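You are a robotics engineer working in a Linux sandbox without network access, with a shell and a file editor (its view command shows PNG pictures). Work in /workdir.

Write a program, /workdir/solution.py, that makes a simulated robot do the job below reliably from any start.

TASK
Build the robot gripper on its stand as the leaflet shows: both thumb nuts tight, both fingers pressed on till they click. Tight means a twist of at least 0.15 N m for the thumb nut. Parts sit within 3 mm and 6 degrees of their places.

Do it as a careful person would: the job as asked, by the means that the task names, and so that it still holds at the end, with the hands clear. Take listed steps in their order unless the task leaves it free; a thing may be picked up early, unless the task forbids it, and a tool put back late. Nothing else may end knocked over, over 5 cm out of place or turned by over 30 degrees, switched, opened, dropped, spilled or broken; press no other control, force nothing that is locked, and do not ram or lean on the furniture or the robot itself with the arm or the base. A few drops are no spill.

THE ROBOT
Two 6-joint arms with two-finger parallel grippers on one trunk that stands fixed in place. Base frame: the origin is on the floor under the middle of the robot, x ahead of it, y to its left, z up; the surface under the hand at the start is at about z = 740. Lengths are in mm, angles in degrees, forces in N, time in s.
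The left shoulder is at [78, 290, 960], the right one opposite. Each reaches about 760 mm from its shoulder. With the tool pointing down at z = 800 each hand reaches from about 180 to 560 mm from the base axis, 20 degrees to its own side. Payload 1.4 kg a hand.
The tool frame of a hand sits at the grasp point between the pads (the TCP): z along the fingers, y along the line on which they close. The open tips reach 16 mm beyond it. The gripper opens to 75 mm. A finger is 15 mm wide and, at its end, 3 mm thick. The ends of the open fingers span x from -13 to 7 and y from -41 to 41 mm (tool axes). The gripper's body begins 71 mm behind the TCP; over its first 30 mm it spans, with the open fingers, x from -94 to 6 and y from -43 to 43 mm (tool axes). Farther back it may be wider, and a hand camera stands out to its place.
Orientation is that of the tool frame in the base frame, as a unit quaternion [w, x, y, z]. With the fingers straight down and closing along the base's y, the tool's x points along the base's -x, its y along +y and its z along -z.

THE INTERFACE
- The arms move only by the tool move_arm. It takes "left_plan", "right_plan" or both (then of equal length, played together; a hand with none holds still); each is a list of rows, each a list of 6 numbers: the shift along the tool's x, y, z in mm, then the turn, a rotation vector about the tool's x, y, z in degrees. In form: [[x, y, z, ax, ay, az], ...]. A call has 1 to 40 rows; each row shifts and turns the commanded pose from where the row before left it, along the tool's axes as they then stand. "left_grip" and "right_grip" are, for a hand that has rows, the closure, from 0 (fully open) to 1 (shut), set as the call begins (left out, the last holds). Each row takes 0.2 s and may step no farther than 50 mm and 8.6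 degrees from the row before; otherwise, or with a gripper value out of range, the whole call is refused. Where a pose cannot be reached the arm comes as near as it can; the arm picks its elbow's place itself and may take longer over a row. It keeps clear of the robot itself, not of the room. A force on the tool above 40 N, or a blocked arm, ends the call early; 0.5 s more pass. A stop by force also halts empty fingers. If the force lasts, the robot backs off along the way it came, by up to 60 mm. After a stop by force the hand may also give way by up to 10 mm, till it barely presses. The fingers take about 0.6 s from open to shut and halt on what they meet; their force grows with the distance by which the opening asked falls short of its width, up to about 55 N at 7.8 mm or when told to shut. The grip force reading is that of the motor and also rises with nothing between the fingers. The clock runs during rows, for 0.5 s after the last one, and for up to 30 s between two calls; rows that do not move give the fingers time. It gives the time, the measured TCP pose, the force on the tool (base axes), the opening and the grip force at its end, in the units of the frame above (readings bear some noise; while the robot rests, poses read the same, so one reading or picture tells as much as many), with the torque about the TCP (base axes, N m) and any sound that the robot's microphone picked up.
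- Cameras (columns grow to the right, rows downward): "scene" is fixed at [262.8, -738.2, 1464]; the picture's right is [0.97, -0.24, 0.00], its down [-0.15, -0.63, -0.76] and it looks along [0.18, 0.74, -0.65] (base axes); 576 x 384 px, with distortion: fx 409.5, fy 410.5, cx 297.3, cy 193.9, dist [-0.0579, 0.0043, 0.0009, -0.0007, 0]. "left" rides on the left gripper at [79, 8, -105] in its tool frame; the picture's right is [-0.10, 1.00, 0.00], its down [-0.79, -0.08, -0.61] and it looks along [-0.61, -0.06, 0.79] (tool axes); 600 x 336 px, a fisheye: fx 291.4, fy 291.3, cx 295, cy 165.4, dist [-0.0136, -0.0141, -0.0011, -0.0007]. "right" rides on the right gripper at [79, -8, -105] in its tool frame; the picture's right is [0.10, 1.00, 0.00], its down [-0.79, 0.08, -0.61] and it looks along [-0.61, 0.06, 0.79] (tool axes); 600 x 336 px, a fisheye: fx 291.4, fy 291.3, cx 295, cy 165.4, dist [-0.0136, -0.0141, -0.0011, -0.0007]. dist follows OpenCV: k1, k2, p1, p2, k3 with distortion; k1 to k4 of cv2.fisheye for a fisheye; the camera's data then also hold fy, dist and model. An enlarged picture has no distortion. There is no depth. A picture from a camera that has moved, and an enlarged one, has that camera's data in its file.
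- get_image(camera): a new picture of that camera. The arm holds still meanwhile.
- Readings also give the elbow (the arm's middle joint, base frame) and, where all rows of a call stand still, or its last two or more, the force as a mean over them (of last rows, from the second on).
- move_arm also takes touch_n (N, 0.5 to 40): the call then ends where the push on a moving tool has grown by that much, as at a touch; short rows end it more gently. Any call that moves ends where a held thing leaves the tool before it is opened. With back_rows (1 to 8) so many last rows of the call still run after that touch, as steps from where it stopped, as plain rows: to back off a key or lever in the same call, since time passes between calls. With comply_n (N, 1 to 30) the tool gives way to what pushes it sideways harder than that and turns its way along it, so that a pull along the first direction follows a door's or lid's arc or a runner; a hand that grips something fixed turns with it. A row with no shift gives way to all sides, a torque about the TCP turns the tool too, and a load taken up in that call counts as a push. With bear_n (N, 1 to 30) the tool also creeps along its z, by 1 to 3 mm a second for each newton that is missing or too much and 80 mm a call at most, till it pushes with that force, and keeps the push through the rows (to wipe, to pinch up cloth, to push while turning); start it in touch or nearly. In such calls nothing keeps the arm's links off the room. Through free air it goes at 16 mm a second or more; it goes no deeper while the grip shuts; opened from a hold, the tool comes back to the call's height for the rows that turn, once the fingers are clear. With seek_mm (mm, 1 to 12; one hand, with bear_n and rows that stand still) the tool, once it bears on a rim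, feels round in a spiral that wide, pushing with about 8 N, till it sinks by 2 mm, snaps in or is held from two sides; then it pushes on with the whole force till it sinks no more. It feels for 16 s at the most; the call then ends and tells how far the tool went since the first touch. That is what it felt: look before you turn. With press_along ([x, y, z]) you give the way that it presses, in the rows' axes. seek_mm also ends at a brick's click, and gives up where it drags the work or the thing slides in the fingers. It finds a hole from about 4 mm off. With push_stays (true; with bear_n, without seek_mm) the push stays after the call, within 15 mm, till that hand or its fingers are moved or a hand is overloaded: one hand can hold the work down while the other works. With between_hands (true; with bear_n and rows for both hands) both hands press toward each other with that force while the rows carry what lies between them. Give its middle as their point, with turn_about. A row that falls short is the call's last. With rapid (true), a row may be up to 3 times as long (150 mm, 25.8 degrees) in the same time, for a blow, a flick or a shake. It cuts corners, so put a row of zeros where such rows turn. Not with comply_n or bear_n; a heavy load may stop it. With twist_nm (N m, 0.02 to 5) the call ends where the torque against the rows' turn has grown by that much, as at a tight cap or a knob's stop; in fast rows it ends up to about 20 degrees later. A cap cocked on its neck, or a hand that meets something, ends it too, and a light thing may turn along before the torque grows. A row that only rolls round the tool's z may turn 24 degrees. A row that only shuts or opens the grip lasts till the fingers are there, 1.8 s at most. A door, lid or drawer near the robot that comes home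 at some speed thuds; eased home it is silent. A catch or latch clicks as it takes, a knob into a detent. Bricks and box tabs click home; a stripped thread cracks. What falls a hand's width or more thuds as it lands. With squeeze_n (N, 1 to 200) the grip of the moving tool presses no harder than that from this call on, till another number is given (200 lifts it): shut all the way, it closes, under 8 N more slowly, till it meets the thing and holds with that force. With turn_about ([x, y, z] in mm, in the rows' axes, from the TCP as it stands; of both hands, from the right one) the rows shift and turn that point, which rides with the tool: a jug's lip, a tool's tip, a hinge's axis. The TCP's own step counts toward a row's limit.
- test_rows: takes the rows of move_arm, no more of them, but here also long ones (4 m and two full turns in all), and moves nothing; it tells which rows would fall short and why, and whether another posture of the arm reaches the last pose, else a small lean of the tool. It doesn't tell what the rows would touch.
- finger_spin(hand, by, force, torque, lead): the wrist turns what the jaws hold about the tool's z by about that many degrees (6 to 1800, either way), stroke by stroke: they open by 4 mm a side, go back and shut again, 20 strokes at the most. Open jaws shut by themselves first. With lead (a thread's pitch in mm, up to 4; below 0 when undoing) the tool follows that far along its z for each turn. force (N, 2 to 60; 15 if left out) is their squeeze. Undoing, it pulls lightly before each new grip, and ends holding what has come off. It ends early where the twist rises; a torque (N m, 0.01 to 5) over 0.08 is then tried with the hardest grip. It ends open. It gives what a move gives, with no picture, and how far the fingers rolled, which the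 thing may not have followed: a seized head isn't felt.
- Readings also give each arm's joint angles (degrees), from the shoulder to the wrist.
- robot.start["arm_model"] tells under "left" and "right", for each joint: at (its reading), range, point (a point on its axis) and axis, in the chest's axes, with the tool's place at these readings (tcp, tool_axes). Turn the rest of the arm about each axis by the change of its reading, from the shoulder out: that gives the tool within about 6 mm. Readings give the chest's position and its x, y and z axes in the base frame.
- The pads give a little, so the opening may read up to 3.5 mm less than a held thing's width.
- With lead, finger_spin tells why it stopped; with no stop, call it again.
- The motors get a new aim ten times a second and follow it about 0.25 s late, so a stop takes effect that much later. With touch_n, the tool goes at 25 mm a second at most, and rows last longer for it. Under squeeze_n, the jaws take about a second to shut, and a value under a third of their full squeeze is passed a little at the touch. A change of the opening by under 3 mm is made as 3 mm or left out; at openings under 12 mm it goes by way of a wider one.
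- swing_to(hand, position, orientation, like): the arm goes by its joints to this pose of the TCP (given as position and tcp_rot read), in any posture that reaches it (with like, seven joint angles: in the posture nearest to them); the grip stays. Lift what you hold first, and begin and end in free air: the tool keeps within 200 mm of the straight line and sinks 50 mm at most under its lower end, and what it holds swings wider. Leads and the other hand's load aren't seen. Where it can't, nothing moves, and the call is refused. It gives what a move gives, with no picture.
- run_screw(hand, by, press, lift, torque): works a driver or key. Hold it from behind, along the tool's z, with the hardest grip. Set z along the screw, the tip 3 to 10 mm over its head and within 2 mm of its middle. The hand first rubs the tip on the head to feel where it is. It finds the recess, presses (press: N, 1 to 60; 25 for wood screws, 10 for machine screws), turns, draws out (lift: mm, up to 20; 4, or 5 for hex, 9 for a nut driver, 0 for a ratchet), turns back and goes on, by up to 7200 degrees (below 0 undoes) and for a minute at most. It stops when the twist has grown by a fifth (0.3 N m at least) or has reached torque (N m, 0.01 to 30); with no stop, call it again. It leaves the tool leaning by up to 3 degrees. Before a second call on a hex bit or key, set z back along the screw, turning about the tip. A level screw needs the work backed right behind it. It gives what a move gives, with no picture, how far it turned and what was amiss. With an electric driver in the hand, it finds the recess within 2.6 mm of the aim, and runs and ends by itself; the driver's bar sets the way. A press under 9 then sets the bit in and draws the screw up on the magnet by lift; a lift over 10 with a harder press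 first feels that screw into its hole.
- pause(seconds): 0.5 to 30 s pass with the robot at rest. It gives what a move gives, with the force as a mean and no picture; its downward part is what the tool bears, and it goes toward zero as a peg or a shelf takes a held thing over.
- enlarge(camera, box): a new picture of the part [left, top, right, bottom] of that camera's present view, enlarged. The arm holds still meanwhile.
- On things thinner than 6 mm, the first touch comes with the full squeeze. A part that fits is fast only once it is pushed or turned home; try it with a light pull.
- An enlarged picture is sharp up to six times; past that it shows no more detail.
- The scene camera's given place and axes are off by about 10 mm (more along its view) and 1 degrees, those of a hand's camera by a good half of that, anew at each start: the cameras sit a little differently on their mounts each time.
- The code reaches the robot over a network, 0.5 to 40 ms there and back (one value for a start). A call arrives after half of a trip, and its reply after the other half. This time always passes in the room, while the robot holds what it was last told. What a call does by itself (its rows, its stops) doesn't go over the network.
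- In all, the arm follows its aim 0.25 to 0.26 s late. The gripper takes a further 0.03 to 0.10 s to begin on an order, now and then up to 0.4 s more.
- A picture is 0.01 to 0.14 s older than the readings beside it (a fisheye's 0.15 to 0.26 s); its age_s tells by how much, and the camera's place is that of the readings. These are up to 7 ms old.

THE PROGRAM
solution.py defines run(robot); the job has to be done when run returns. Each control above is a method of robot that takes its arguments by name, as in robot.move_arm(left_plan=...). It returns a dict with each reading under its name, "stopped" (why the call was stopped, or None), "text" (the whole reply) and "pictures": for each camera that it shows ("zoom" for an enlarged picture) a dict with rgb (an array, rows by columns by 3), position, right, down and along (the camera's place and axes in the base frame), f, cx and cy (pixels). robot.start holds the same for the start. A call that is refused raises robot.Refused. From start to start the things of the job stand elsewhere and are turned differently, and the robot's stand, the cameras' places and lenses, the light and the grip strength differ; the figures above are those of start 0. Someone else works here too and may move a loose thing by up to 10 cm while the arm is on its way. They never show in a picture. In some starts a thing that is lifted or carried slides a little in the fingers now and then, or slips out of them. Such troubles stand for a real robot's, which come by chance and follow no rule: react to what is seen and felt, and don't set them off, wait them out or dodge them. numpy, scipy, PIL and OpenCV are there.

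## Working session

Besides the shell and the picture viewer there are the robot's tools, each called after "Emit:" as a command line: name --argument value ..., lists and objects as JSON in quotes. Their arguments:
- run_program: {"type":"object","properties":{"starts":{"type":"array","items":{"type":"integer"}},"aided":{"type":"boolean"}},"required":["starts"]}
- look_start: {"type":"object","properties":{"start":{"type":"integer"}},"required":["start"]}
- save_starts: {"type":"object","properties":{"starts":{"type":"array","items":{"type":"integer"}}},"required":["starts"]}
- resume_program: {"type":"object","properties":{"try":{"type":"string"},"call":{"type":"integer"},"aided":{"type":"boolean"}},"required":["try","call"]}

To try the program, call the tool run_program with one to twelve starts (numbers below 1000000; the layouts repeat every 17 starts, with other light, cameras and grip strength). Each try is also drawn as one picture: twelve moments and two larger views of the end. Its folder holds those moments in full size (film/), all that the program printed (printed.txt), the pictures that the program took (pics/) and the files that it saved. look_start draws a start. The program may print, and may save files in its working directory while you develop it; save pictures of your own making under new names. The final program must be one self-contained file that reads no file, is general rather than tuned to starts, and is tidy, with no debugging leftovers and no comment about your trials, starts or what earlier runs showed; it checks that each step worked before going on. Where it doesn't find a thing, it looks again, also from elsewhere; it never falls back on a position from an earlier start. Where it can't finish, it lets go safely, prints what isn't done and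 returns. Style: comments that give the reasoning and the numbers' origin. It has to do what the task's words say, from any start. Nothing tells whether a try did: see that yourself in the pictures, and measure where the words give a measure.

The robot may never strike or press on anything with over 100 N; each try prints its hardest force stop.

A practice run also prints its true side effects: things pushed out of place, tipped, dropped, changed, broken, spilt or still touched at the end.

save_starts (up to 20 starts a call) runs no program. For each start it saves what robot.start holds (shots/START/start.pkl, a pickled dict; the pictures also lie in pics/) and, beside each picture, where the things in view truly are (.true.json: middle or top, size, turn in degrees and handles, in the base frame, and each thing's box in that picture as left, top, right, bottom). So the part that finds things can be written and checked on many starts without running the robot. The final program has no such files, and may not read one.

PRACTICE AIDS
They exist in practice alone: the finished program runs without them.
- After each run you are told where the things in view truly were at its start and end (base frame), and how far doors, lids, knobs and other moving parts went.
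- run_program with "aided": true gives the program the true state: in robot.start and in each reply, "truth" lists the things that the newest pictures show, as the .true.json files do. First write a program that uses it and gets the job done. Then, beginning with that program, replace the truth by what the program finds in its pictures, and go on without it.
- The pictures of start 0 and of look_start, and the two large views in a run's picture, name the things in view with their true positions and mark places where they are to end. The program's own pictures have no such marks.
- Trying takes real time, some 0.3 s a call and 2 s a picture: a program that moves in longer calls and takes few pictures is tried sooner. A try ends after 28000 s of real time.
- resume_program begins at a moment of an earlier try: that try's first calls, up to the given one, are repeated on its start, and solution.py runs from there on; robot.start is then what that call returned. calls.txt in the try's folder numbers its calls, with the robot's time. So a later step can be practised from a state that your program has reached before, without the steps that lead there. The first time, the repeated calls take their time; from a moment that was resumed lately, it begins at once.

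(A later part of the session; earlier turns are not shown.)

```bash
cd /workdir; cat dev/rivtest.py; cat dev/devrun.py; cat dev/pz.py; cat src/devlog.py; cat dev/ed.py; cat dev/build.py dev/head.txt
```

```text
from kv import *
from j_work import *
import time
def spill(picture, model, T, hiders, key):
    if key=='grey': return 0.0
    ring = silhouette(picture, [(model, T)], 14) & ~silhouette(picture, [(model, T)], 4) & ~silhouette(picture, hiders, 6)
    return float(picture.tints[key][ring].sum()/(ring.sum()+200))
def loc(p,model,W,hiders,reach,spread):
    back=inv(p.pose); middle=apply(back@W,model.middle)
    change,_=best_shift(p,[(model,back@W)],reach*p.f/middle[2],hiders,coarse=4)
    ray=unit(p.pose[:3,:3]@apply(change,middle)); miss=p.pose[:3,3]-apply(W,model.middle); w=np.asarray(spread[:3],float)**-2
    slid=miss-ray*(ray@(w*miss))/(ray@(w*ray))
    return settle(p,model,shift(*slid)@W,hiders,spread,(14,7,3))
def rivals(kind,W):
    out=[]
    for axis in ((X,Y,Z) if kind.period==360 else (X,Y)):
        F=W@about(kind.model.middle,np.r_[0,0,0,180*axis])
        for rest in kind.rests:
            if rest[2,:3]@F[2,:3]>0.97:
                L=pose(rot_z(heading(F@inv(rest))))@rest
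                out.append(shift(*apply(W,kind.model.middle)-apply(L,kind.model.middle))@L); break
    return out
if __name__=='__main__':
  for f in sorted(glob.glob('/workdir/runs/%s*/k/*locate*'%sys.argv[1])):
    n=int(os.path.basename(f)[:4]); lg=open(f.split('/k/')[0]+'/log.txt').read()
    import re
    if not re.search(r'\n *%d +[\d.]+ +hover'%n,lg): continue
    p,s=loadk(f); model,T=s[0]; hid=s[1:]; kind=next(k for k in KINDS if k.model is model)
    W=p.pose@T; row=[]
    for G in [W]+rivals(kind,W)[:3 if kind.period==360 else 1]:
        V,r=loc(p,model,G,hid,10,[4,4,2,.7,.7,5]); T2=inv(p.pose)@V
        lk=likeness(p,model,T2,hid)[0]; sp=spill(p,model,T2,hid,kind.key)
        row.append((r.counts[0]*(r.share-.2)*lk,r.counts[0],r.share,lk,sp))
    if len(row)>1: print(f.split('/')[3][9:],n,kind.name[:10].ljust(10),'%.2f'%(max(x[0] for x in row[1:])/max(row[0][0],1e-3)),' | '.join('%3.0f %d %.2f %.2f %.2f'%x for x in row[:1]+[max(row[1:])]))
from wrap import *
from l_main import *
import json
def snap(c):
    c.table=c.stand.pose[2,3]-FEET
    for t in c.things[1:]:
        rests=[shift(0,0,18)] if t.kind is COVER else [shift(0,0,5.7)] if t.kind in (BOARD,MAST) else t.kind.rests if t.kind else [np.eye(4)]
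        r=max(rests,key=lambda r:r[2,:3]@t.pose[2,:3]); W=pose(rot_z(heading(t.pose@inv(r))))@r
        t.pose=shift(*(t.middle()-apply(W,t.model.middle))[:2],c.table)@W
def setup(robot):
    cfg=json.load(open('/workdir/dev/cfg.json'))
    r=Counted(robot)
    if cfg.get('resume'):
        S.n,c=ck.load(cfg['resume'],r)
        c.__class__=Builder
        for k,v in dict(placed={},shunned=[],last_seen=None,fresh_grip=False,fallen=set(),front=-230.).items(): c.__dict__.setdefault(k,v)
        c.__dict__.setdefault('done',list(c.placed))
        for t in c.things: t.likely=max(t.likely,SURE)
        if 'found' in cfg['resume']: snap(c)
        for a in c.arms: a.__dict__.setdefault('snapped',False); a.__dict__.setdefault('fixed',False); a.__dict__.setdefault('span',0); a.__dict__.setdefault('kick',np.tile([0.12,0,0,-0.1,-0.05,0],(2,1)))
    else:
        c=Builder(r)
        for a in c.arms: a.find_aim()
        c.find_all(); checkpoint(c,'found')
    return c,cfg
def run(robot):
    c=None
    try:
        c,cfg=setup(robot)
        if not c.placed: c.set_aside(); checkpoint(c,'0')
        for k,step in enumerate(STEPS[:cfg['until']]):
            if step not in c.done:
                c.bring(step.kind,step)
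                if step.thread: c.fasten(step)
                c.done.append(step)
                checkpoint(c,str(k+1))
        if cfg['until']>=17: c.final_check(); c.withdraw()
    except Exception:
        LOG(traceback.format_exc())
        if c: checkpoint(c,'fail')
    print('done',len(c.done) if c else None)
"""crops of the first solid in kept pictures, brightened: pz.py run:n run:n ... [ov=1]"""
from kv import *
o=dict(a.split('=') for a in sys.argv[1:] if '=' in a); ims=[]; labs=[]
for a in sys.argv[1:]:
    if '=' in a: continue
    r,n=a.split(':'); n,j=(n.split('.')+['0'])[:2]; f=sorted(glob.glob(sorted(glob.glob('/workdir/runs/*%s'%r))[-1]+'/k/%04d_*'%int(n)))[int(j)]; p,s=loadk(f)
    size=int(o.get('size',420))
    if o.get('ov'): im=overlay(p,s[:1],crop=size,gamma=.45,others=s[1:])
    else:
        m=copy(s[0][0]); m.pieces=[]; im=overlay(p,[(m,s[0][1])],crop=size,gamma=float(o.get('g',.4)))
    ims.append(im); labs.append(a+' '+os.path.basename(f)[:4])
mont(ims,int(o.get('cols',3)),labels=labs)
import numpy as np, pickle, os
np.set_printoptions(precision=2,suppress=True,linewidth=200)
class S: f=None; t=0; n=0; k=0
def fmt(x):
    if isinstance(x,(float,np.floating)): return '%.2f'%x
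    if isinstance(x,(list,tuple)): return '['+' '.join(fmt(v) for v in x)+']'
    return str(x)
def LOG(*a):
    if S.f: print('%4d %6.1f'%(S.n,S.t),*[fmt(x) for x in a],file=S.f,flush=True)
def KEEP(name,picture,solids):
    """store a picture with its fitted models for later viewing"""
    if not S.f: return
    import cv2, ck
    S.k+=1; os.makedirs('k',exist_ok=True)
    d=dict(jpg=cv2.imencode('.jpg',picture.rgb[...,::-1],[1,95])[1],f=picture.f,centre=picture.centre,pose=picture.pose,grey=picture.grey,width=picture.arm.width,mount=picture.arm.mount(),solids=solids)
    ck.dump(d,'k/%04d_%d_%s.pkl'%(S.n,S.k,name.replace(' ','_')))
def DATA(name,**k):
    if S.f: pickle.dump((name,S.n,S.t,k),open('data.pkl','ab'))
def sub(fn,a,b,n=1):
    fn='/workdir/src/'+fn+'.py'; s=open(fn).read(); assert s.count(a)>=1,(fn,a); assert n!=1 or s.count(a)==1,(fn,a,s.count(a)); open(fn,'w').write(s.replace(a,b))
def between(fn,a,b,new):
    """replace from the start of a up to (not including) b"""
    fn='/workdir/src/'+fn+'.py'; s=open(fn).read(); assert s.count(a)==1,(fn,a,s.count(a)); i=s.index(a); j=s.index(b,i+1) if b else len(s); open(fn,'w').write(s[:i]+new+s[j:])
"""concatenate the modules into one file without the dev lines"""
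import re,glob,sys
HEAD=open('/workdir/dev/head.txt').read()
out=[]
for fn in sorted(glob.glob('/workdir/src/[a-z]_*.py')):
    lines=[l for l in open(fn).read().split('\n') if not l.rstrip().endswith('# dev') and not re.match(r'(from \S+ import |import )',l)]
    out.append('\n'.join(lines).strip('\n'))
s=HEAD.rstrip('\n')+'\n\n\n'+'\n\n\n'.join(out)+'\n'
s=re.sub(r'\n{4,}','\n\n\n',s)
s=re.sub(r'\n{3}(?= )','\n\n',s)
open(sys.argv[1],'w').write(s)
compile(s,'solution','exec')
print(len(s.split('\n')),'lines; longest',max(map(len,s.split('\n'))))
"""Builds the robot gripper on its stand, in the order of the leaflet.

The hands' cameras do all the measuring: solid models of the kit are fitted to the edges in enlarged
pictures. The stand gives the arms' errors; a planner chooses the grips; both cameras watch each part
go in; and every step is checked before the next one begins. Lengths are in mm, angles in degrees.
"""
from copy import copy
from functools import cached_property, lru_cache
from itertools import islice, product

import cv2
import numpy as np
from scipy.optimize import least_squares
from scipy.spatial import ConvexHull
from scipy.spatial.transform import Rotation
```

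```bash
cd /workdir; cat src/e_arm.py
```

```text
from d_shapes import *


# ----------------------------------------------------------------------------------------------
# One arm: its readings, its errors, and moves that allow for the friction in its joints.
# ----------------------------------------------------------------------------------------------

# A joint follows only once its aim leads it by a dead band. Degrees, from slow moves both ways all
# over the workspace: a fixed part, and a part for each 300 mm of the hand's lever about the joint.
BAND = np.array([0.37, 0.05, 0.30, 0.60, 0.70, 0.58])
BAND_PER_LOAD = np.array([0.0, 0.92, 0.50, 0.90, 0.30, 0.0])
SAG = np.array([0.0, -0.08, -0.18, 0.0, 0.0, 0.0])  # where the middle of the band lies, for each 300 mm
STIFFNESS = np.radians([80.0, 80.0, 80.0, 10.0, 10.0, 10.0]) * 1000  # N mm for each degree of lead

# What sets the true pose apart from the read one, with usual values and their spread: the joints'
# zeros (6), their sag under the hand's weight (6), their play (6), the camera's seat on the hand (6),
# and the shift (3) and tilt (2) of the arm's foot.
USUAL_ERRORS = np.r_[0, 0, -0.5, 0, 0, 0, 0, 0.42, 0.49, 1.13, 1.84, 0, -0.19, -0.05, -0.02, -0.05, -0.12, -0.12,
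                     np.zeros(6), 2.77, -0.43, -2.37, 0, -0.86]
ERROR_SPREAD = np.r_[0.45, 0.2, 0.25, 2.7, 1.5, 2.2, 0.01, 0.1, 0.15, 0.2, 0.4, 0.01, np.full(6, 0.03),
                     4, 4, 9, 0.45, 0.45, 0.45, 1.3, 1.3, 1.3, 0.22, 0.22]

# The robot stops a hand that comes near its own body. These balls on the hand (x, y, z, radius) and
# this corner of the shoulder beam (x, lowest z, highest z) match what test_rows tells, to about 12 mm.
GUARD_BALLS = np.array([(-22, 32, -46, 34), (-22, -32, -46, 34), (-73, 0, -149, 46), (79, 0, -125, 15), (0, 0, 0, 6)], float)
GUARD_BEAM = 171, 800, 864
UPPER_ARM_RADIUS = 54


class Halt(Exception):
    """A step can't go on as planned."""


class Arm:
    def __init__(self, robot, side):
        self.robot, self.side = robot, side
        self.told = Chain(robot.start["arm_model"][side], np.array(robot.start["chest position"], float))
        # The readings are best for a hand that hangs 330 mm before its shoulder, whatever the zeros are.
        hanging = pose(rot_y(180), self.told.foot * [1, 1, 0] + [330, 0, 900])
        self.drift = self.told.jacobian(self.told.joints(hanging))[:3]
        self.errors = USUAL_ERRORS.copy()
        self.forget_fix()
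        self.lens = robot.start["pictures"][side]
        self.trim = np.zeros((2, 6))  # what the dead bands lately came to beyond BAND, backward and forward
        self.kick = np.tile([0.12, 0, 0, -0.1, -0.05, 0], (2, 1))  # the same for short pulses
        self.opening = OPEN  # as ordered
        self.greys = []  # the middling colour of each wide picture, which is the table's
        self.held, self.span = None, 0.0  # (thing, its pose in the tool frame), and its width there
        self.lost_aim = True  # the commanded pose is known only roughly until the next swing_to
        self.snapped = False  # whether the microphone has caught a snap
        self.take(robot.start)
        self.aim = self.read.copy()
        self.told_mount = inv(self.told.tool(self.read)) @ camera_pose(self.lens)

    def take(self, reply):
        """Merge the joint readings (good to 0.04 degrees) with the pose reading (0.15 mm, 0.05 degrees)."""
        q = np.array(reply[self.side + "_joint angles"], float)[JOINTS]
        told = pose(Rotation.from_quat(np.roll(reply[self.side + "_tcp_rot"], -1)).as_matrix(),
                    reply[self.side + "_position"])
        T, weight = self.told.tool(q), np.repeat([0.04 / 0.15, 0.04 / 0.05], 3)
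        J = self.told.jacobian(q) * weight[:, None]
        miss = np.r_[told[:3, 3] - T[:3, 3], turn_of(told[:3, :3] @ T[:3, :3].T)] * weight
        self.read = q + np.linalg.solve(J.T @ J + np.eye(6), J.T @ miss)
        self.width = float(reply[self.side + "_width"])
        self.force = np.array(reply[self.side + "_contact_force"], float)
        self.moment = np.array(reply[self.side + "_moment"], float)
        self.reply = reply
        self.snapped = self.snapped or "snap" in reply.get("text", "")

    # The true pose ---------------------------------------------------------------------------

    def true_chain(self, errors):
        return self.told.as_built(errors[24:27] - self.drift @ errors[:6], errors[27:])

    def forget_fix(self):
        """Close pictures correct the chain for one place and posture; go back to the one for all places."""
        self.chain, self.fixed = self.true_chain(self.errors), False

    def loads(self, q):
        """The lever of the hand's weight about each joint, in units of 300 mm."""
        places, turns = self.told.links(q)
        weight = places[3] + 55 * turns[3][..., 2]
        levers = [np.sum((weight - p) * turns[0][..., 0], -1) for p in places[:3]]
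        nod = -self.chain.sign * np.cross(turns[1][..., 0], weight - places[3])[..., 2]
        return np.stack([0 * nod] + levers + [nod, 0 * nod], -1) / 300

    def band(self, q):
        return BAND + BAND_PER_LOAD * np.abs(self.loads(q))

    def lift(self, q):
        """The lead that bears the part in hand, which the robot's own controller knows nothing of."""
        weight = self.held[0].kind.mass * 9.81 if self.held else 0.0
        return np.degrees(self.told.jacobian(q)[2]) * weight / STIFFNESS

    def at_rest(self):
        """The aims that lie in the middle of the dead bands."""
        return self.read + SAG * self.loads(self.read) + self.lift(self.read)

    def slack(self):
        """Where each joint stands in its play, from -1 to 1."""
        return np.clip((self.aim - self.read) / (0.7 * self.band(self.read)), -1, 1)

    def bias(self, q, slack, errors=None):
        errors = self.errors if errors is None else errors
        return errors[:6] + errors[6:12] * self.loads(q) + errors[12:18] * slack

    def joints(self):
        return self.read + self.bias(self.read, self.slack())

    def tool(self):
        return self.chain.tool(self.joints())

    def mount(self, errors=None):
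        return self.told_mount @ delta((self.errors if errors is None else errors)[18:24])

    def camera(self):
        return self.tool() @ self.mount()

    def margin(self, q):
        """Degrees from true joint angles to the limits, which hold for the read ones; 3 mm to the
        robot's guard count as a degree."""
        read = q - self.errors[:6]
        (shoulder, elbow, _, wrist), turns = self.told.links(np.nan_to_num(read))
        balls = wrist[..., None, :] + (self.told.hand + GUARD_BALLS[:, :3]) @ np.swapaxes(turns[3], -1, -2)
        front, low, high = GUARD_BEAM
        beam = np.hypot(np.maximum(balls[..., 0] - front, 0), np.maximum(np.abs(balls[..., 2] - (low + high) / 2) - (high - low) / 2, 0))
        to, along = balls - shoulder[..., None, :], unit(elbow - shoulder)[..., None, :]
        upper = norm(to - np.maximum((to * along).sum(-1), -60)[..., None] * along) - UPPER_ARM_RADIUS
        return np.minimum(self.chain.margin(read), ((np.minimum(beam, upper) - GUARD_BALLS[:, 3]).min(-1) - 8) / 3)

    # Moves -----------------------------------------------------------------------------------

    def send(self, aims, opening=None, **options):
        """Play commanded joint angles, a row for each; steps that are too long for a row are split.
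        Tells whether the call ran to its end."""
        rows, before, longest = [], self.aim, 3 if options.get("rapid") else 1
        was = self.aim, self.read  # dev
        for aim in aims:
            for count in range(1, 60):
                tools = self.told.tool(np.linspace(before, aim, count + 1))
                steps = np.array([delta_of(inv(a) @ b) for a, b in zip(tools, tools[1:])])
                if norm(steps[:, :3]).max() < 49 * longest and norm(steps[:, 3:]).max() < 8.5 * longest:
                    break
            rows += steps.tolist()
            before = aim
        if opening is not None:
            self.opening = float(np.clip(opening, 0, OPEN))
        for first in range(0, len(rows), 40):
            order = {self.side + "_plan": rows[first:first + 40], self.side + "_grip": 1 - self.opening / OPEN}
            self.take(self.robot.move_arm(**order, **options))
            if self.reply["stopped"] or "out of reach" in self.reply["text"]:
                self.aim, self.lost_aim = self.read.copy(), True
                return False
        self.aim = np.array(before, float)
        DATA('send', side=self.side, was=was, aims=aims, read=self.read, band=self.band(self.read), loads=self.loads(self.read), held=self.held and self.held[0].kind.name, trim=self.trim, force=self.force)  # dev
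        return True

    def lead(self, path):
        """The aims under which the true joints follow a path: each moving joint is led by its dead
        band, and one that has nothing to do keeps its aim. Also gives each joint's last direction."""
        start = self.joints()
        path = np.vstack([start, path])
        moving = np.ptp(path, axis=0) > 0.025
        aims, way, now = [], np.zeros(6), self.aim - start
        for before, q in zip(path, path[1:]):
            way = np.where(moving & (np.abs(q - before) > 0.004), np.sign(q - before), way)
            band = self.band(q) + np.where(way > 0, self.trim[1], self.trim[0])
            aims.append(np.where(way != 0, q - self.bias(q, way) + way * band + self.lift(q), start + now))
        return np.array(aims), way

    def follow(self, path, opening=None, rest=1, free=True, **options):
        """Move along true joint angles, and stand still for rest rows. In free air, what the joints
        fall short by goes into the dead bands for the next move."""
        aims, way = self.lead(path)
        done = self.send(np.vstack([aims, np.tile(aims[-1], (rest, 1))]), opening, **options)
        DATA('follow', goal=path[-1], got=self.joints(), way=way, free=free, rest=rest, J=self.chain.jacobian(self.joints()))  # dev
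        if done and free and rest:
            short = np.clip((path[-1] - self.joints()) * way, -0.5, 0.5)
            self.trim = np.clip(self.trim + 0.35 * short * [way < 0, way > 0], -0.5, 0.5)
        return done

    def paced(self, corners, step=42.0):
        """A joint path through corners, at step mm a row, easing off toward its end."""
        corners = np.vstack([self.joints(), corners])
        fine = np.vstack([np.linspace(a, b, 12, endpoint=False) for a, b in zip(corners, corners[1:])] + [corners[-1]])
        tools = self.chain.tool(fine)
        turned = np.degrees(norm((tools[1:, :3, :3] - tools[:-1, :3, :3]).reshape(-1, 9)) / np.sqrt(2))
        along = np.r_[0, np.cumsum(np.maximum(norm(np.diff(tools[:, :3, 3], axis=0)), 5.6 * turned) + 1e-6)]
        marks, pace = [along[-1]], min(step, 3.0)
        while marks[-1] > 1.3 * pace:
            marks.append(marks[-1] - pace)
            pace = min(step, 2.4 * pace)
        return np.array([np.interp(marks[::-1], along, angle) for angle in fine.T]).T

    def straight(self, goal, start=None):
        """Joint angles along the straight line to a tool pose, 6 mm apart at most."""
        start = self.tool() if start is None else start
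        change = turn_of(goal[:3, :3] @ start[:3, :3].T)
        shares = np.linspace(0, 1, int(max(norm(goal[:3, 3] - start[:3, 3]) / 6, norm(change) / 3)) + 2)[1:]
        path = self.chain.joints(poses(np.array([turn(s * change) for s in shares]) @ start[:3, :3],
                                       start[:3, 3] + np.outer(shares, goal[:3, 3] - start[:3, 3])))
        if self.margin(path).min() < 0.5:
            raise Halt("out of the %s arm's reach" % self.side)
        return path

    def glide(self, goal, step=14.0, opening=None, **options):
        return self.follow(self.paced(self.straight(goal), step), opening, **options)

    def nudge(self, point, miss, tolerance):
        """Make up for a small miss (shift of a point, turn) with as few joints as will do, since each
        adds an error of its own. A joint that is led steadily sticks and then jumps by half a degree, so
        it gets a pulse instead; afterwards all aims rest in the middle of their dead bands."""
        J, miss = self.chain.jacobian(self.joints(), point) / tolerance[:, None], miss / tolerance
        cost, step = miss @ miss, None
        for mask in range(1, 64):
            used = (mask >> np.arange(6)) % 2 == 1
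            tried = np.zeros(6)
            tried[used] = np.linalg.solve(J[:, used].T @ J[:, used] + 0.02 * np.eye(used.sum()), J[:, used].T @ miss)
            left = np.sum((J @ tried - miss) ** 2) + np.sum((J * used * (0.04 + 0.15 * np.abs(tried))) ** 2)
            if left < cost:
                cost, step = left, tried
        if step is None:
            return False
        way, before = np.sign(step), self.joints()
        rest = self.at_rest()
        pulse = rest + way * (self.band(self.read) + np.where(way > 0, self.kick[1], self.kick[0])) + step / 0.75
        self.send([pulse, pulse, rest + step])
        short = np.clip((step - self.joints() + before) * way, -0.3, 0.3)
        self.kick = np.clip(self.kick + 0.8 * short * [way < 0, way > 0], -0.6, 1.0)
        LOG('   nudge', step, self.joints() - before)  # dev
        return True

    def push(self, point, force, rows=4):
        """Lead the joints so far that the hand pushes with a force (N, base axes) at a point."""
        torque = np.degrees(self.chain.jacobian(self.joints(), point)[:3].T @ force)
        aim = self.read + torque / STIFFNESS + np.tanh(torque / STIFFNESS / 0.3) * self.band(self.read)
        return self.send(np.vstack([np.linspace(self.aim, aim, rows + 1)[1:], aim, aim]))

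    def relax(self, rows=1, opening=None):
        """Take the lead off all joints, so that the hand bears on nothing."""
        return self.send(np.linspace(self.aim, self.at_rest(), rows + 1)[1:], opening)

    def wait(self, rows=1, opening=None, **options):
        return self.send(np.tile(self.aim, (rows, 1)), opening, **options)

    def find_aim(self):
        """Rows are steps from the commanded pose, which drifts from the one reckoned here by about 1 mm in
        30 calls, and which a stop leaves unknown. A swing to the very place of the hand fixes it again."""
        aim = self.at_rest()
        T = self.told.tool(aim)
        try:
            self.take(self.robot.swing_to(hand=self.side, position=T[:3, 3].tolist(),
                                          orientation=np.roll(Rotation.from_matrix(T[:3, :3]).as_quat(), 1).tolist(),
                                          like=np.insert(aim, 2, 0).tolist()))
        except self.robot.Refused:
            return
        if not self.reply["stopped"]:
            self.aim, self.lost_aim = aim, False

    # Pictures --------------------------------------------------------------------------------

    def pixel(self, point):
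        """Where a point (camera frame) lies in the plain fisheye picture."""
        angle = np.arctan2(norm(point[..., :2]), point[..., 2])
        bent = angle * (1 + sum(k * angle ** (2 * i + 2) for i, k in enumerate(self.lens["dist"])))
        return self.lens["f"] * bent[..., None] * unit(point[..., :2]) + [self.lens["cx"], self.lens["cy"]]

    def picture(self, centre, radius):
        """An enlarged picture of a ball round centre (base frame), with the state of the arm."""
        seen = apply(inv(self.camera()), centre)
        size = np.array(self.lens["rgb"].shape[1::-1])
        half = np.clip(self.lens["f"] * np.arctan(radius / norm(seen)), 50, size[1] / 2)  # 50: sixfold
        middle = np.clip(self.pixel(seen), half, size - half)
        box = np.r_[middle - half, middle + half].round().astype(int).tolist()
        picture = Picture(self.robot.enlarge(camera=self.side, box=box)["pictures"]["zoom"])
        picture.arm, picture.read, picture.slack = self, self.read.copy(), self.slack()
        picture.pose, picture.hand = self.camera(), (hand_model(round(self.width, 1)), inv(self.mount()))
        if radius >= 100 or not self.greys:
            self.greys.append(np.median(picture.logs[::4, ::4].reshape(-1, 3), 0))
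        picture.grey = np.median(self.greys, 0)
        return picture
```

```bash
cd /workdir; cat src/f_space.py src/g_look.py
```

```text
from e_arm import *
from itertools import islice, product


# ----------------------------------------------------------------------------------------------
# The room round the arms: what stands where, how much air a pose leaves, and ways through it.
# ----------------------------------------------------------------------------------------------

FAR = 40.0  # gaps are not told apart beyond this
CELL = 10.0  # surface points are first tried in bunches of this size
BUNCH = 0.87 * CELL  # how far a point may lie from its bunch's middle
LIFTS = [(4, 0), (8, 0), (14, 0), (10, 10), (22, 0), (16, 16), (30, 10), (20, 30)]  # degrees: up, and back
SIDESTEPS = np.array([length * rot_z(a) @ rot_y(slant) @ Z for length in (35, 90) for slant in (0, 25, 55, 85)
                      for a in range(0, 360, 45 if slant else 360)])


class Thing:
    """Something that stands on the table or in the gripper being built. kind is None for a fixture."""

    def __init__(self, kind, where, model=None, likely=1.0):
        self.kind, self.pose, self.model = kind, where, model or kind.model
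        self.likely = likely  # how well the pictures bear it out, from 0 to 1
        self.built = False

    def middle(self):
        return apply(self.pose, self.model.middle)

    def __repr__(self): return '%s@%s/%.2f' % (self.kind.name if self.kind else 'fix', self.middle().round().astype(int).tolist(), self.likely)  # dev


class Bulk:
    """Convex pieces packed into one array, for a quick lower bound of the distance to them."""

    def __init__(self, pieces):
        planes = [(p if isinstance(p, Hull) else Hull(p.corners)).planes for p in pieces]
        most = max(len(p) for p in planes)
        self.planes = np.array([np.resize(p, (most, 4)) for p in planes], np.float32)

    def depth(self, points):
        return (self.planes[..., :3] @ points.T.astype(np.float32) + self.planes[..., 3:]).max(1).min(0)


JAW_BULK, BODY_BULK = Bulk(ONE_JAW.pieces), Bulk(PALM.pieces + CAMERA_BOOM.pieces)


@lru_cache(maxsize=None)
def bulk_of(model):
    return Bulk(model.pieces)


@lru_cache(maxsize=None)
def bunches(model):
    """The middles of the cells that a model's skin passes through, and each skin point's cell."""
    cells, index = np.unique(np.floor(model.skin() / CELL), axis=0, return_inverse=True)
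    return (cells + 0.5) * CELL, index.ravel()


def hand_depth(points, width):
    folded = np.c_[points[:, 0], np.abs(points[:, 1]) - width / 2, points[:, 2]]
    return np.minimum(JAW_BULK.depth(folded), BODY_BULK.depth(points))


def hand_corners(width):
    jaw = ONE_JAW.corners + [0, width / 2, 0]
    return np.vstack([jaw, jaw * [1, -1, 1], PALM.corners, CAMERA_BOOM.corners])


def least_depth(depth, model, T):
    """The least of depth(points) over the skin of a model that stands at T."""
    middles, index = bunches(model)
    rough = depth(apply(T, middles))
    near = rough < min(rough.min() + 2 * BUNCH, FAR + BUNCH)
    return float(depth(apply(T, model.skin()[near[index]])).min()) if near.any() else FAR


HAND_BALLS = np.array([(-44, 0, -115, 45), (-44, 0, -65, 80), (-15, 35, -20, 35), (-15, -35, -20, 35),
                       (0, 0, 0, 45), (35, 0, -110, 25), (86, 0, -113, 28)], float)
BALL_RADII = np.r_[55, 55, 50, 50, 50, 50, 42, 42, 42, HAND_BALLS[:, 3]]


def arm_balls(arm, q):
    """The middles of balls that cover an arm: nine for its links, then those of the hand."""
    (shoulder, elbow, hinge, wrist), turns = arm.chain.links(q)
    middles = [(shoulder + elbow) / 2] + [elbow + s * (hinge - elbow) for s in (0, 0.25, 0.5, 0.75, 1)]
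    middles += [wrist + s * turns[1][..., 0] for s in (0, 55, -55)]
    middles += [wrist + turns[3] @ (arm.chain.hand + ball[:3]) for ball in HAND_BALLS]
    return np.stack(middles, -2)


class Room:
    def __init__(self, robot):
        self.robot = robot
        self.arms = [Arm(robot, side) for side in ("left", "right")]
        self.table = 740.0
        self.things = []
        self.walls = [block((-200, 125), 420, (0, 1000))]  # the robot's trunk and shoulder beam
        self.random = np.random.default_rng(1)

    def other(self, arm):
        return self.arms[arm is self.arms[0]]

    def holder(self, thing):
        return next((arm for arm in self.arms if arm.held and arm.held[0] is thing), None)

    def standing(self, skip=()):
        held = [arm.held[0] for arm in self.arms if arm.held]
        return [t for t in self.things if t not in skip and t not in held]

    def hand_gap(self, T, width, skip=(), floor=True):
        """Air between a hand and the table, the walls and the things."""
        corners = apply(T, hand_corners(width))
        gap = min([FAR] + [wall.depth(corners).min() for wall in self.walls])
        if floor:
            gap = min(gap, corners[:, 2].min() - self.table)
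        back = inv(T)
        things = self.standing(skip)
        if things:
            reach = hand_depth(apply(back, [t.middle() for t in things]), width)
            for thing, distance in zip(things, reach):
                if distance - thing.model.radius < gap:
                    gap = min(gap, least_depth(lambda p: hand_depth(p, width), thing.model, back @ thing.pose))
        return gap

    def part_gap(self, model, T, skip=(), floor=True):
        """Air between a part at T and everything else."""
        corners = apply(T, model.corners)
        gap = min([FAR] + [wall.depth(corners).min() for wall in self.walls])
        if floor:
            gap = min(gap, corners[:, 2].min() - self.table)
        for thing in self.standing(skip):
            if norm(thing.middle() - apply(T, model.middle)) - thing.model.radius - model.radius < gap:
                gap = min(gap, least_depth(bulk_of(model).depth, thing.model, inv(T) @ thing.pose))
        return gap

    def hidden(self, eye, marks, skip=()):
        """Which of some points lie behind a thing, seen from an eye."""
        lost, middle = np.zeros(len(marks), bool), marks.mean(0)
        for thing in self.standing(skip):
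            if norm(thing.middle() - (eye + middle) / 2) < thing.model.radius + norm(eye - middle) / 2:
                lost |= thing.model.hit(apply(inv(thing.pose), eye), (marks - eye) @ thing.pose[:3, :3])[0] < 0.99
        return lost

    def link_gap(self, arm, q):
        """Air round the forearm and the wrist."""
        balls, radii = arm_balls(arm, q)[3:9], BALL_RADII[3:9]
        gap = min([FAR, (balls[:, 2] - radii).min() - self.table] + [(w.depth(balls) - radii).min() for w in self.walls[1:]])
        for thing in self.standing():
            if (norm(balls - thing.middle()) - radii).min() - thing.model.radius < gap:
                gap = min(gap, (bulk_of(thing.model).depth(apply(inv(thing.pose), balls)) - radii).min())
        return gap

    def arms_gap(self, arm, q, other_q=None):
        """Air between the two arms and their loads, for one or many joint angles q of the first."""
        covers = []
        for one, angles in ((arm, q), (self.other(arm), self.other(arm).joints() if other_q is None else other_q)):
            balls, radii = arm_balls(one, angles), BALL_RADII
            if one.held:
                thing, grip = one.held
                load = (one.chain.tool(angles) @ np.r_[apply(grip, thing.model.middle), 1])[..., None, :3]
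                balls, radii = np.concatenate([balls, load], -2), np.r_[radii, thing.model.radius]
            covers.append((balls, radii))
        (a, ra), (b, rb) = covers
        return (norm(a[..., None, :] - b) - ra[:, None] - rb).min((-2, -1))

    def gap(self, arm, q, alone=False):
        """Air round an arm, as it is now opened and laden, at joint angles q."""
        T = arm.chain.tool(q)
        gap = min(self.hand_gap(T, arm.width if arm.held else max(arm.width, arm.opening)), self.link_gap(arm, q))
        if arm.held:
            gap = min(gap, self.part_gap(arm.held[0].model, T @ arm.held[1]))
        return gap if alone else min(gap, self.arms_gap(arm, q) - 10)

    def route(self, arm, goal, tight=False):
        """Corners of a free way in joint space, or None. It keeps air all round; near an end that has
        less, the air only has to grow with the distance from that end. tight: make do with less air."""
        start, (air, growth) = arm.joints(), (10.0, 0.07) if tight else (22.0, 0.2)
        ends = [(arm.chain.tool(q)[:3, 3], self.gap(arm, q)) for q in (start, goal)]
        least_margin = min(3.0, arm.margin(start), arm.margin(goal)) - 0.5

        def free(a, b):
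            path = np.linspace(a, b, int(np.abs((b - a) * [10, 10, 8, 5, 4, 2.5]).sum() / 16) + 2)
            if arm.margin(path).min() < least_margin:
                return False
            for q in path[np.argsort(np.arange(len(path)) % 4, kind="stable")]:
                place = arm.chain.tool(q)[:3, 3]
                if self.gap(arm, q) < min([air] + [gap - 1.0 + growth * norm(place - end) for end, gap in ends]):
                    return False
            return True

        def raised(q, by, back):
            """Lifted from the shoulder, which is always in reach, and drawn in by the elbow."""
            q = q + [0, -by - back, 1.3 * back, -0.3 * back, 0, 0]
            return np.clip(q, arm.chain.limits[:, 0] + 6, arm.chain.limits[:, 1] - 6)

        def ways_out(q, sidestep):
            """(cost, corners) of free ways up from an end, if need be after a straight step into more air."""
            firsts = [[q]]
            if sidestep:
                steps = arm.chain.joints(poses(np.eye(3), SIDESTEPS) @ arm.chain.tool(q))
                steps = sorted(steps[arm.margin(steps) > least_margin], key=lambda p: -self.gap(arm, p))
                firsts += [[q, p] for p in islice((p for p in steps if free(q, p)), 2)]
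            ways = [(6 * len(first), first) for first in firsts]
            ways += [(cost + by + back / 2, way + [raised(way[-1], by, back)]) for cost, way in ways for by, back in LIFTS]
            return [(cost, way) for cost, way in ways if len(way) == 1 or free(*way[-2:])]

        if free(start, goal):
            return [goal]
        for sidestep in (False, True):
            pairs = product(ways_out(start, sidestep), ways_out(goal, sidestep))
            for (_, out), (_, into) in sorted(pairs, key=lambda pair: pair[0][0] + pair[1][0])[1:200]:
                if free(out[-1], into[-1]):
                    return out[1:] + into[::-1]
        return None

    def travel(self, arm, goal, opening=None, rest=1):
        """Bring an arm to joint angles by a free way; the other arm makes room where it has to."""
        if not arm.margin(goal) > 0:
            raise Halt("out of the %s arm's reach" % arm.side)
        if arm.lost_aim and self.gap(arm, arm.joints()) > 20:
            arm.find_aim()
        corners = self.route(arm, goal) if self.arms_gap(arm, goal) > 25 else None
        if corners is None and not self.other(arm).held and self.park(self.other(arm)):
            corners = self.route(arm, goal)
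        corners = corners or self.route(arm, goal, tight=True)
        if corners is None:
            raise Halt("no free way for the %s arm" % arm.side)
        if not arm.follow(arm.paced(corners), opening, rest):
            raise Halt("the %s arm met something on its way" % arm.side)

    def park(self, arm):
        """Draw an arm back to its own side, high over the table."""
        goal = np.array([-12.0, 0.0, 85.0, 75.0, 90.0, 0.0])
        corners = self.route(arm, goal) or self.route(arm, goal, tight=True)
        return corners is not None and arm.follow(arm.paced(corners), rest=0)
from f_space import *
from scipy.optimize import least_squares


# ----------------------------------------------------------------------------------------------
# Looking: where to put a camera, finding the stand, and learning the arms' errors from it.
# ----------------------------------------------------------------------------------------------

def lock_on(picture, model, guesses, reach, hiders, spread):
    """A model's pose in the camera from rough guesses: slide each over the picture, fit the best ones."""
    slid = sorted(((*best_shift(picture, [(model, T)], reach, hiders), T) for T in guesses), key=lambda s: -s[1])
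    found = []
    for change, _, T in slid[:3]:
        result = fit([(picture, model, hiders)], lambda v: [change @ T @ delta(v)], spread)
        found.append((change @ T @ delta(result.values), result))
    return max(found, key=lambda f: f[1].share)


def on_plane(picture, pixels, height):
    """Where the lines of sight through pixels meet a level plane (base frame)."""
    rays = picture.rays(pixels) @ picture.pose[:3, :3].T
    return picture.pose[:3, 3] + rays * ((height - picture.pose[2, 3]) / np.minimum(rays[..., 2:], -1e-3))


class Sight(Room):
    def __init__(self, robot):
        super().__init__(robot)
        self.stand = None
        self.sightings = []  # (arm, joints, slack, stand's pose in the camera, weight matrix)
        self.jaw_sightings = []  # (arm, tool's pose in the camera, weight matrix)

    def viewpoints(self, arm, target, distance, elevation, aside=(-8, 8), above=(6, 16), count=3000):
        """Reachable joint angles that point the camera at a target, with each one's camera place.

        The target is put above the picture's middle by some degrees, where the jaws don't hide it."""
        draw = lambda span: self.random.uniform(*span, count)
        to = target - arm.chain.foot
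        # At no pitch and roll the camera looks level, and upside down as it does on a hand that hangs.
        level = np.array([[0.0, 0, 1], [1, 0, 0], [0, 1, 0]])
        gaze = spin(2, np.degrees(np.arctan2(to[1], to[0])) + draw((-100, 100))) @ spin(1, draw(elevation))
        axes = gaze @ spin(0, draw((-35, 35))) @ level @ spin(0, -draw(above)) @ spin(1, draw(aside))
        places = target - gaze[:, :, 0] * draw(distance)[:, None]
        q = arm.chain.joints(poses(axes, places) @ inv(arm.mount()))
        good = arm.margin(q) > 5
        return q[good], places[good]

    def go_first(self, arm, candidates, costs, accept=None, tries=250):
        """Go to the cheapest joint angles that are free, acceptable and have a way to them."""
        ways = 0
        for k in np.argsort(costs)[:tries]:
            q = candidates[k]
            if self.gap(arm, q, alone=True) < 25 or (self.other(arm).held and self.arms_gap(arm, q) < 40):
                continue
            if accept is None or accept(q):
                try:
                    self.travel(arm, q, rest=2)
                    return True
                except Halt:
                    ways += 1
                    if ways == 4 or arm.lost_aim:
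                        break
        return False

    def effort(self, arm, q):
        """Roughly the seconds of travel to joint angles, and more if the other arm has to move away."""
        crowded = norm(arm.chain.tool(q)[..., :3, 3] - self.other(arm).tool()[:3, 3]) < 260
        return np.abs((q - arm.joints()) * [10, 10, 8, 5, 5, 5]).max(-1) / 200 + 2.0 * crowded

    def look_at(self, arm, target, radius, distance, elevation):
        """A picture of a place from the nearest free viewpoint, or None."""
        q, _ = self.viewpoints(arm, target, distance, elevation)
        return arm.picture(target, radius) if self.go_first(arm, q, self.effort(arm, q)) else None

    # The stand -------------------------------------------------------------------------------

    def find_stand(self):
        """The stand is the one big blue thing. Until it is found, the hands stay 230 mm over the table,
        clear of its 115 mm studs, and short of the leaflet."""
        for x, y, pitch in ((290, 130, 0), (330, 250, 12), (260, 60, 15), (380, 330, 0)):
            for arm in self.arms:
                side = -arm.chain.sign
                tool = pose(rot_z(-25 * side) @ rot_y(180 - pitch), (x, y * side, self.table + 250))
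                self.travel(arm, arm.chain.joints(tool), OPEN, rest=2)
                picture = arm.picture(apply(arm.camera(), [0, 0, 100.0]), 1e3)
                if self.spot_stand(picture):
                    return
        raise Halt("the stand is nowhere to be seen")

    def spot_stand(self, picture):
        blue = picture.tints["navy"].astype(np.uint8)
        _, _, boxes, middles = cv2.connectedComponentsWithStats(cv2.dilate(blue, np.ones((9, 9), np.uint8)))
        for k in 1 + np.argsort(-boxes[1:, 4])[:2]:
            place = on_plane(picture, middles[k], self.table)
            guesses = [inv(picture.pose) @ pose(rot_z(a), place) for a in range(0, 360, 6)]
            T, result = lock_on(picture, STAND, guesses, 0.15 * picture.f, [picture.hand], [30] * 3 + [5] * 3)
            if result.share > 0.45 and result.counts[0] > 80:
                seen = picture.pose @ T
                self.stand = Thing(None, pose(rot_z(heading(seen)), (*seen[:2, 3], self.table + FEET)), STAND)
                self.things.append(self.stand)
                self.note_stand(picture, T, result)
                return True
        return False

    def note_stand(self, picture, T, result):
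        # The arm's pose repeats to about 0.6 mm and 0.1 degrees, however sharp the picture is.
        doubt = result.covariance + np.diag(np.repeat([0.6, 0.1], 3) ** 2)
        self.sightings.append((picture.arm, picture.read, picture.slack, T, np.linalg.inv(np.linalg.cholesky(doubt))))
        self.adjust()

    def see_jaws(self, arm):
        """The jaws in the hand's own camera tie that camera to the tool."""
        picture = arm.picture(arm.tool()[:3, 3], 70)
        model, T = picture.hand
        slid = best_shift(picture, [picture.hand], 0.12 * picture.f)[0] @ T
        T = pose(T[:3, :3], slid[:3, 3])
        result = fit([(picture, model, ())], lambda v: [T @ delta(v)], [4] * 3 + [0.8] * 3, reaches=(14, 10, 6, 3))
        if result.share > 0.35:
            doubt = result.covariance + np.diag(np.repeat([0.3, 0.4], 3) ** 2)
            self.jaw_sightings.append((arm, T @ delta(result.values), np.linalg.inv(np.linalg.cholesky(doubt))))

    def adjust(self):
        """Find the errors of both arms, and the stand's place, that explain all sightings best."""
        guess = self.stand.pose
        count = len(USUAL_ERRORS)

        def unpack(v):
            errors = {arm: USUAL_ERRORS + ERROR_SPREAD * v[k * count:][:count] for k, arm in enumerate(self.arms)}
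            x, y, z, a = v[-4:]
            return errors, pose(rot_z(heading(guess) + 5 * a), (guess[0, 3] + 50 * x, guess[1, 3] + 50 * y, 740 + FEET + 0.7 * z))

        def misses(v):
            errors, stand = unpack(v)
            out = [v]
            for arm in self.arms:
                mount = arm.mount(errors[arm])
                own = [s for s in self.sightings if s[0] is arm]
                if own:
                    q, slack = np.array([s[1] for s in own]), np.array([s[2] for s in own])
                    cameras = arm.true_chain(errors[arm]).tool(q + arm.bias(q, slack, errors[arm])) @ mount
                    out += [s[4] @ delta_of(inv(camera @ s[3]) @ stand) for s, camera in zip(own, cameras)]
                out += [weight @ delta_of(inv(mount @ T)) for a, T, weight in self.jaw_sightings if a is arm]
            return np.concatenate(out)

        start = np.r_[np.concatenate([(arm.errors - USUAL_ERRORS) / ERROR_SPREAD for arm in self.arms]), np.zeros(4)]
        errors, self.stand.pose = unpack(least_squares(misses, start, loss="soft_l1", f_scale=2.5, max_nfev=15).x)
        self.table = self.stand.pose[2, 3] - FEET
        for arm in self.arms:
            arm.errors = errors[arm]
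            arm.forget_fix()

    def calibrate(self, views=5):
        """The readings put a hand several degrees from where it is, so each arm looks at the stand from
        postures as unlike as possible. The first views are from far off, while the errors are unknown."""
        for arm in self.arms:
            self.see_jaws(arm)
        for arm in self.arms:
            visited = []
            for attempt in range(2 * views):
                known = sum(s[0] is arm for s in self.sightings)
                if known >= views:
                    break
                target = apply(self.stand.pose, [0, -10, 45.0])
                q, _ = self.viewpoints(arm, target, (330, 420) if known < 2 else (230, 400),
                                       (40, 75) if known < 2 else (22, 85), aside=(-20, 20), above=(4, 18))
                tips = arm.chain.tool(q)[:, :3, 3]
                high = (tips[:, 2] > self.table + (190 if known < 2 else 125)) & (tips[:, 0] < target[0] + 30)
                q = q[high]
                novelty = np.min([norm((q - v) * [2, 1, 1, 1, 1, 0.6]) for v in visited or [arm.joints()]], 0)
                if not self.go_first(arm, q, -novelty if visited else novelty):
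                    continue
                visited.append(arm.joints())
                picture = arm.picture(target, 130 if known < 2 else 100)
                T = inv(picture.pose) @ self.stand.pose
                guesses = [T @ pose(rot_z(a)) for a in ((0, -3, 3, -6, 6) if known < 3 else (0,))]
                T, result = lock_on(picture, STAND, guesses, (0.2 if known < 3 else 0.06) * picture.f,
                                    [picture.hand], [15] * 3 + [3] * 3)
                if result.share > 0.45 and result.counts[0] > 100:
                    self.note_stand(picture, T, result)
            if sum(s[0] is arm for s in self.sightings) < 3:
                raise Halt("the %s camera can't make out the stand" % arm.side)
            self.see_jaws(arm)
            self.adjust()
```

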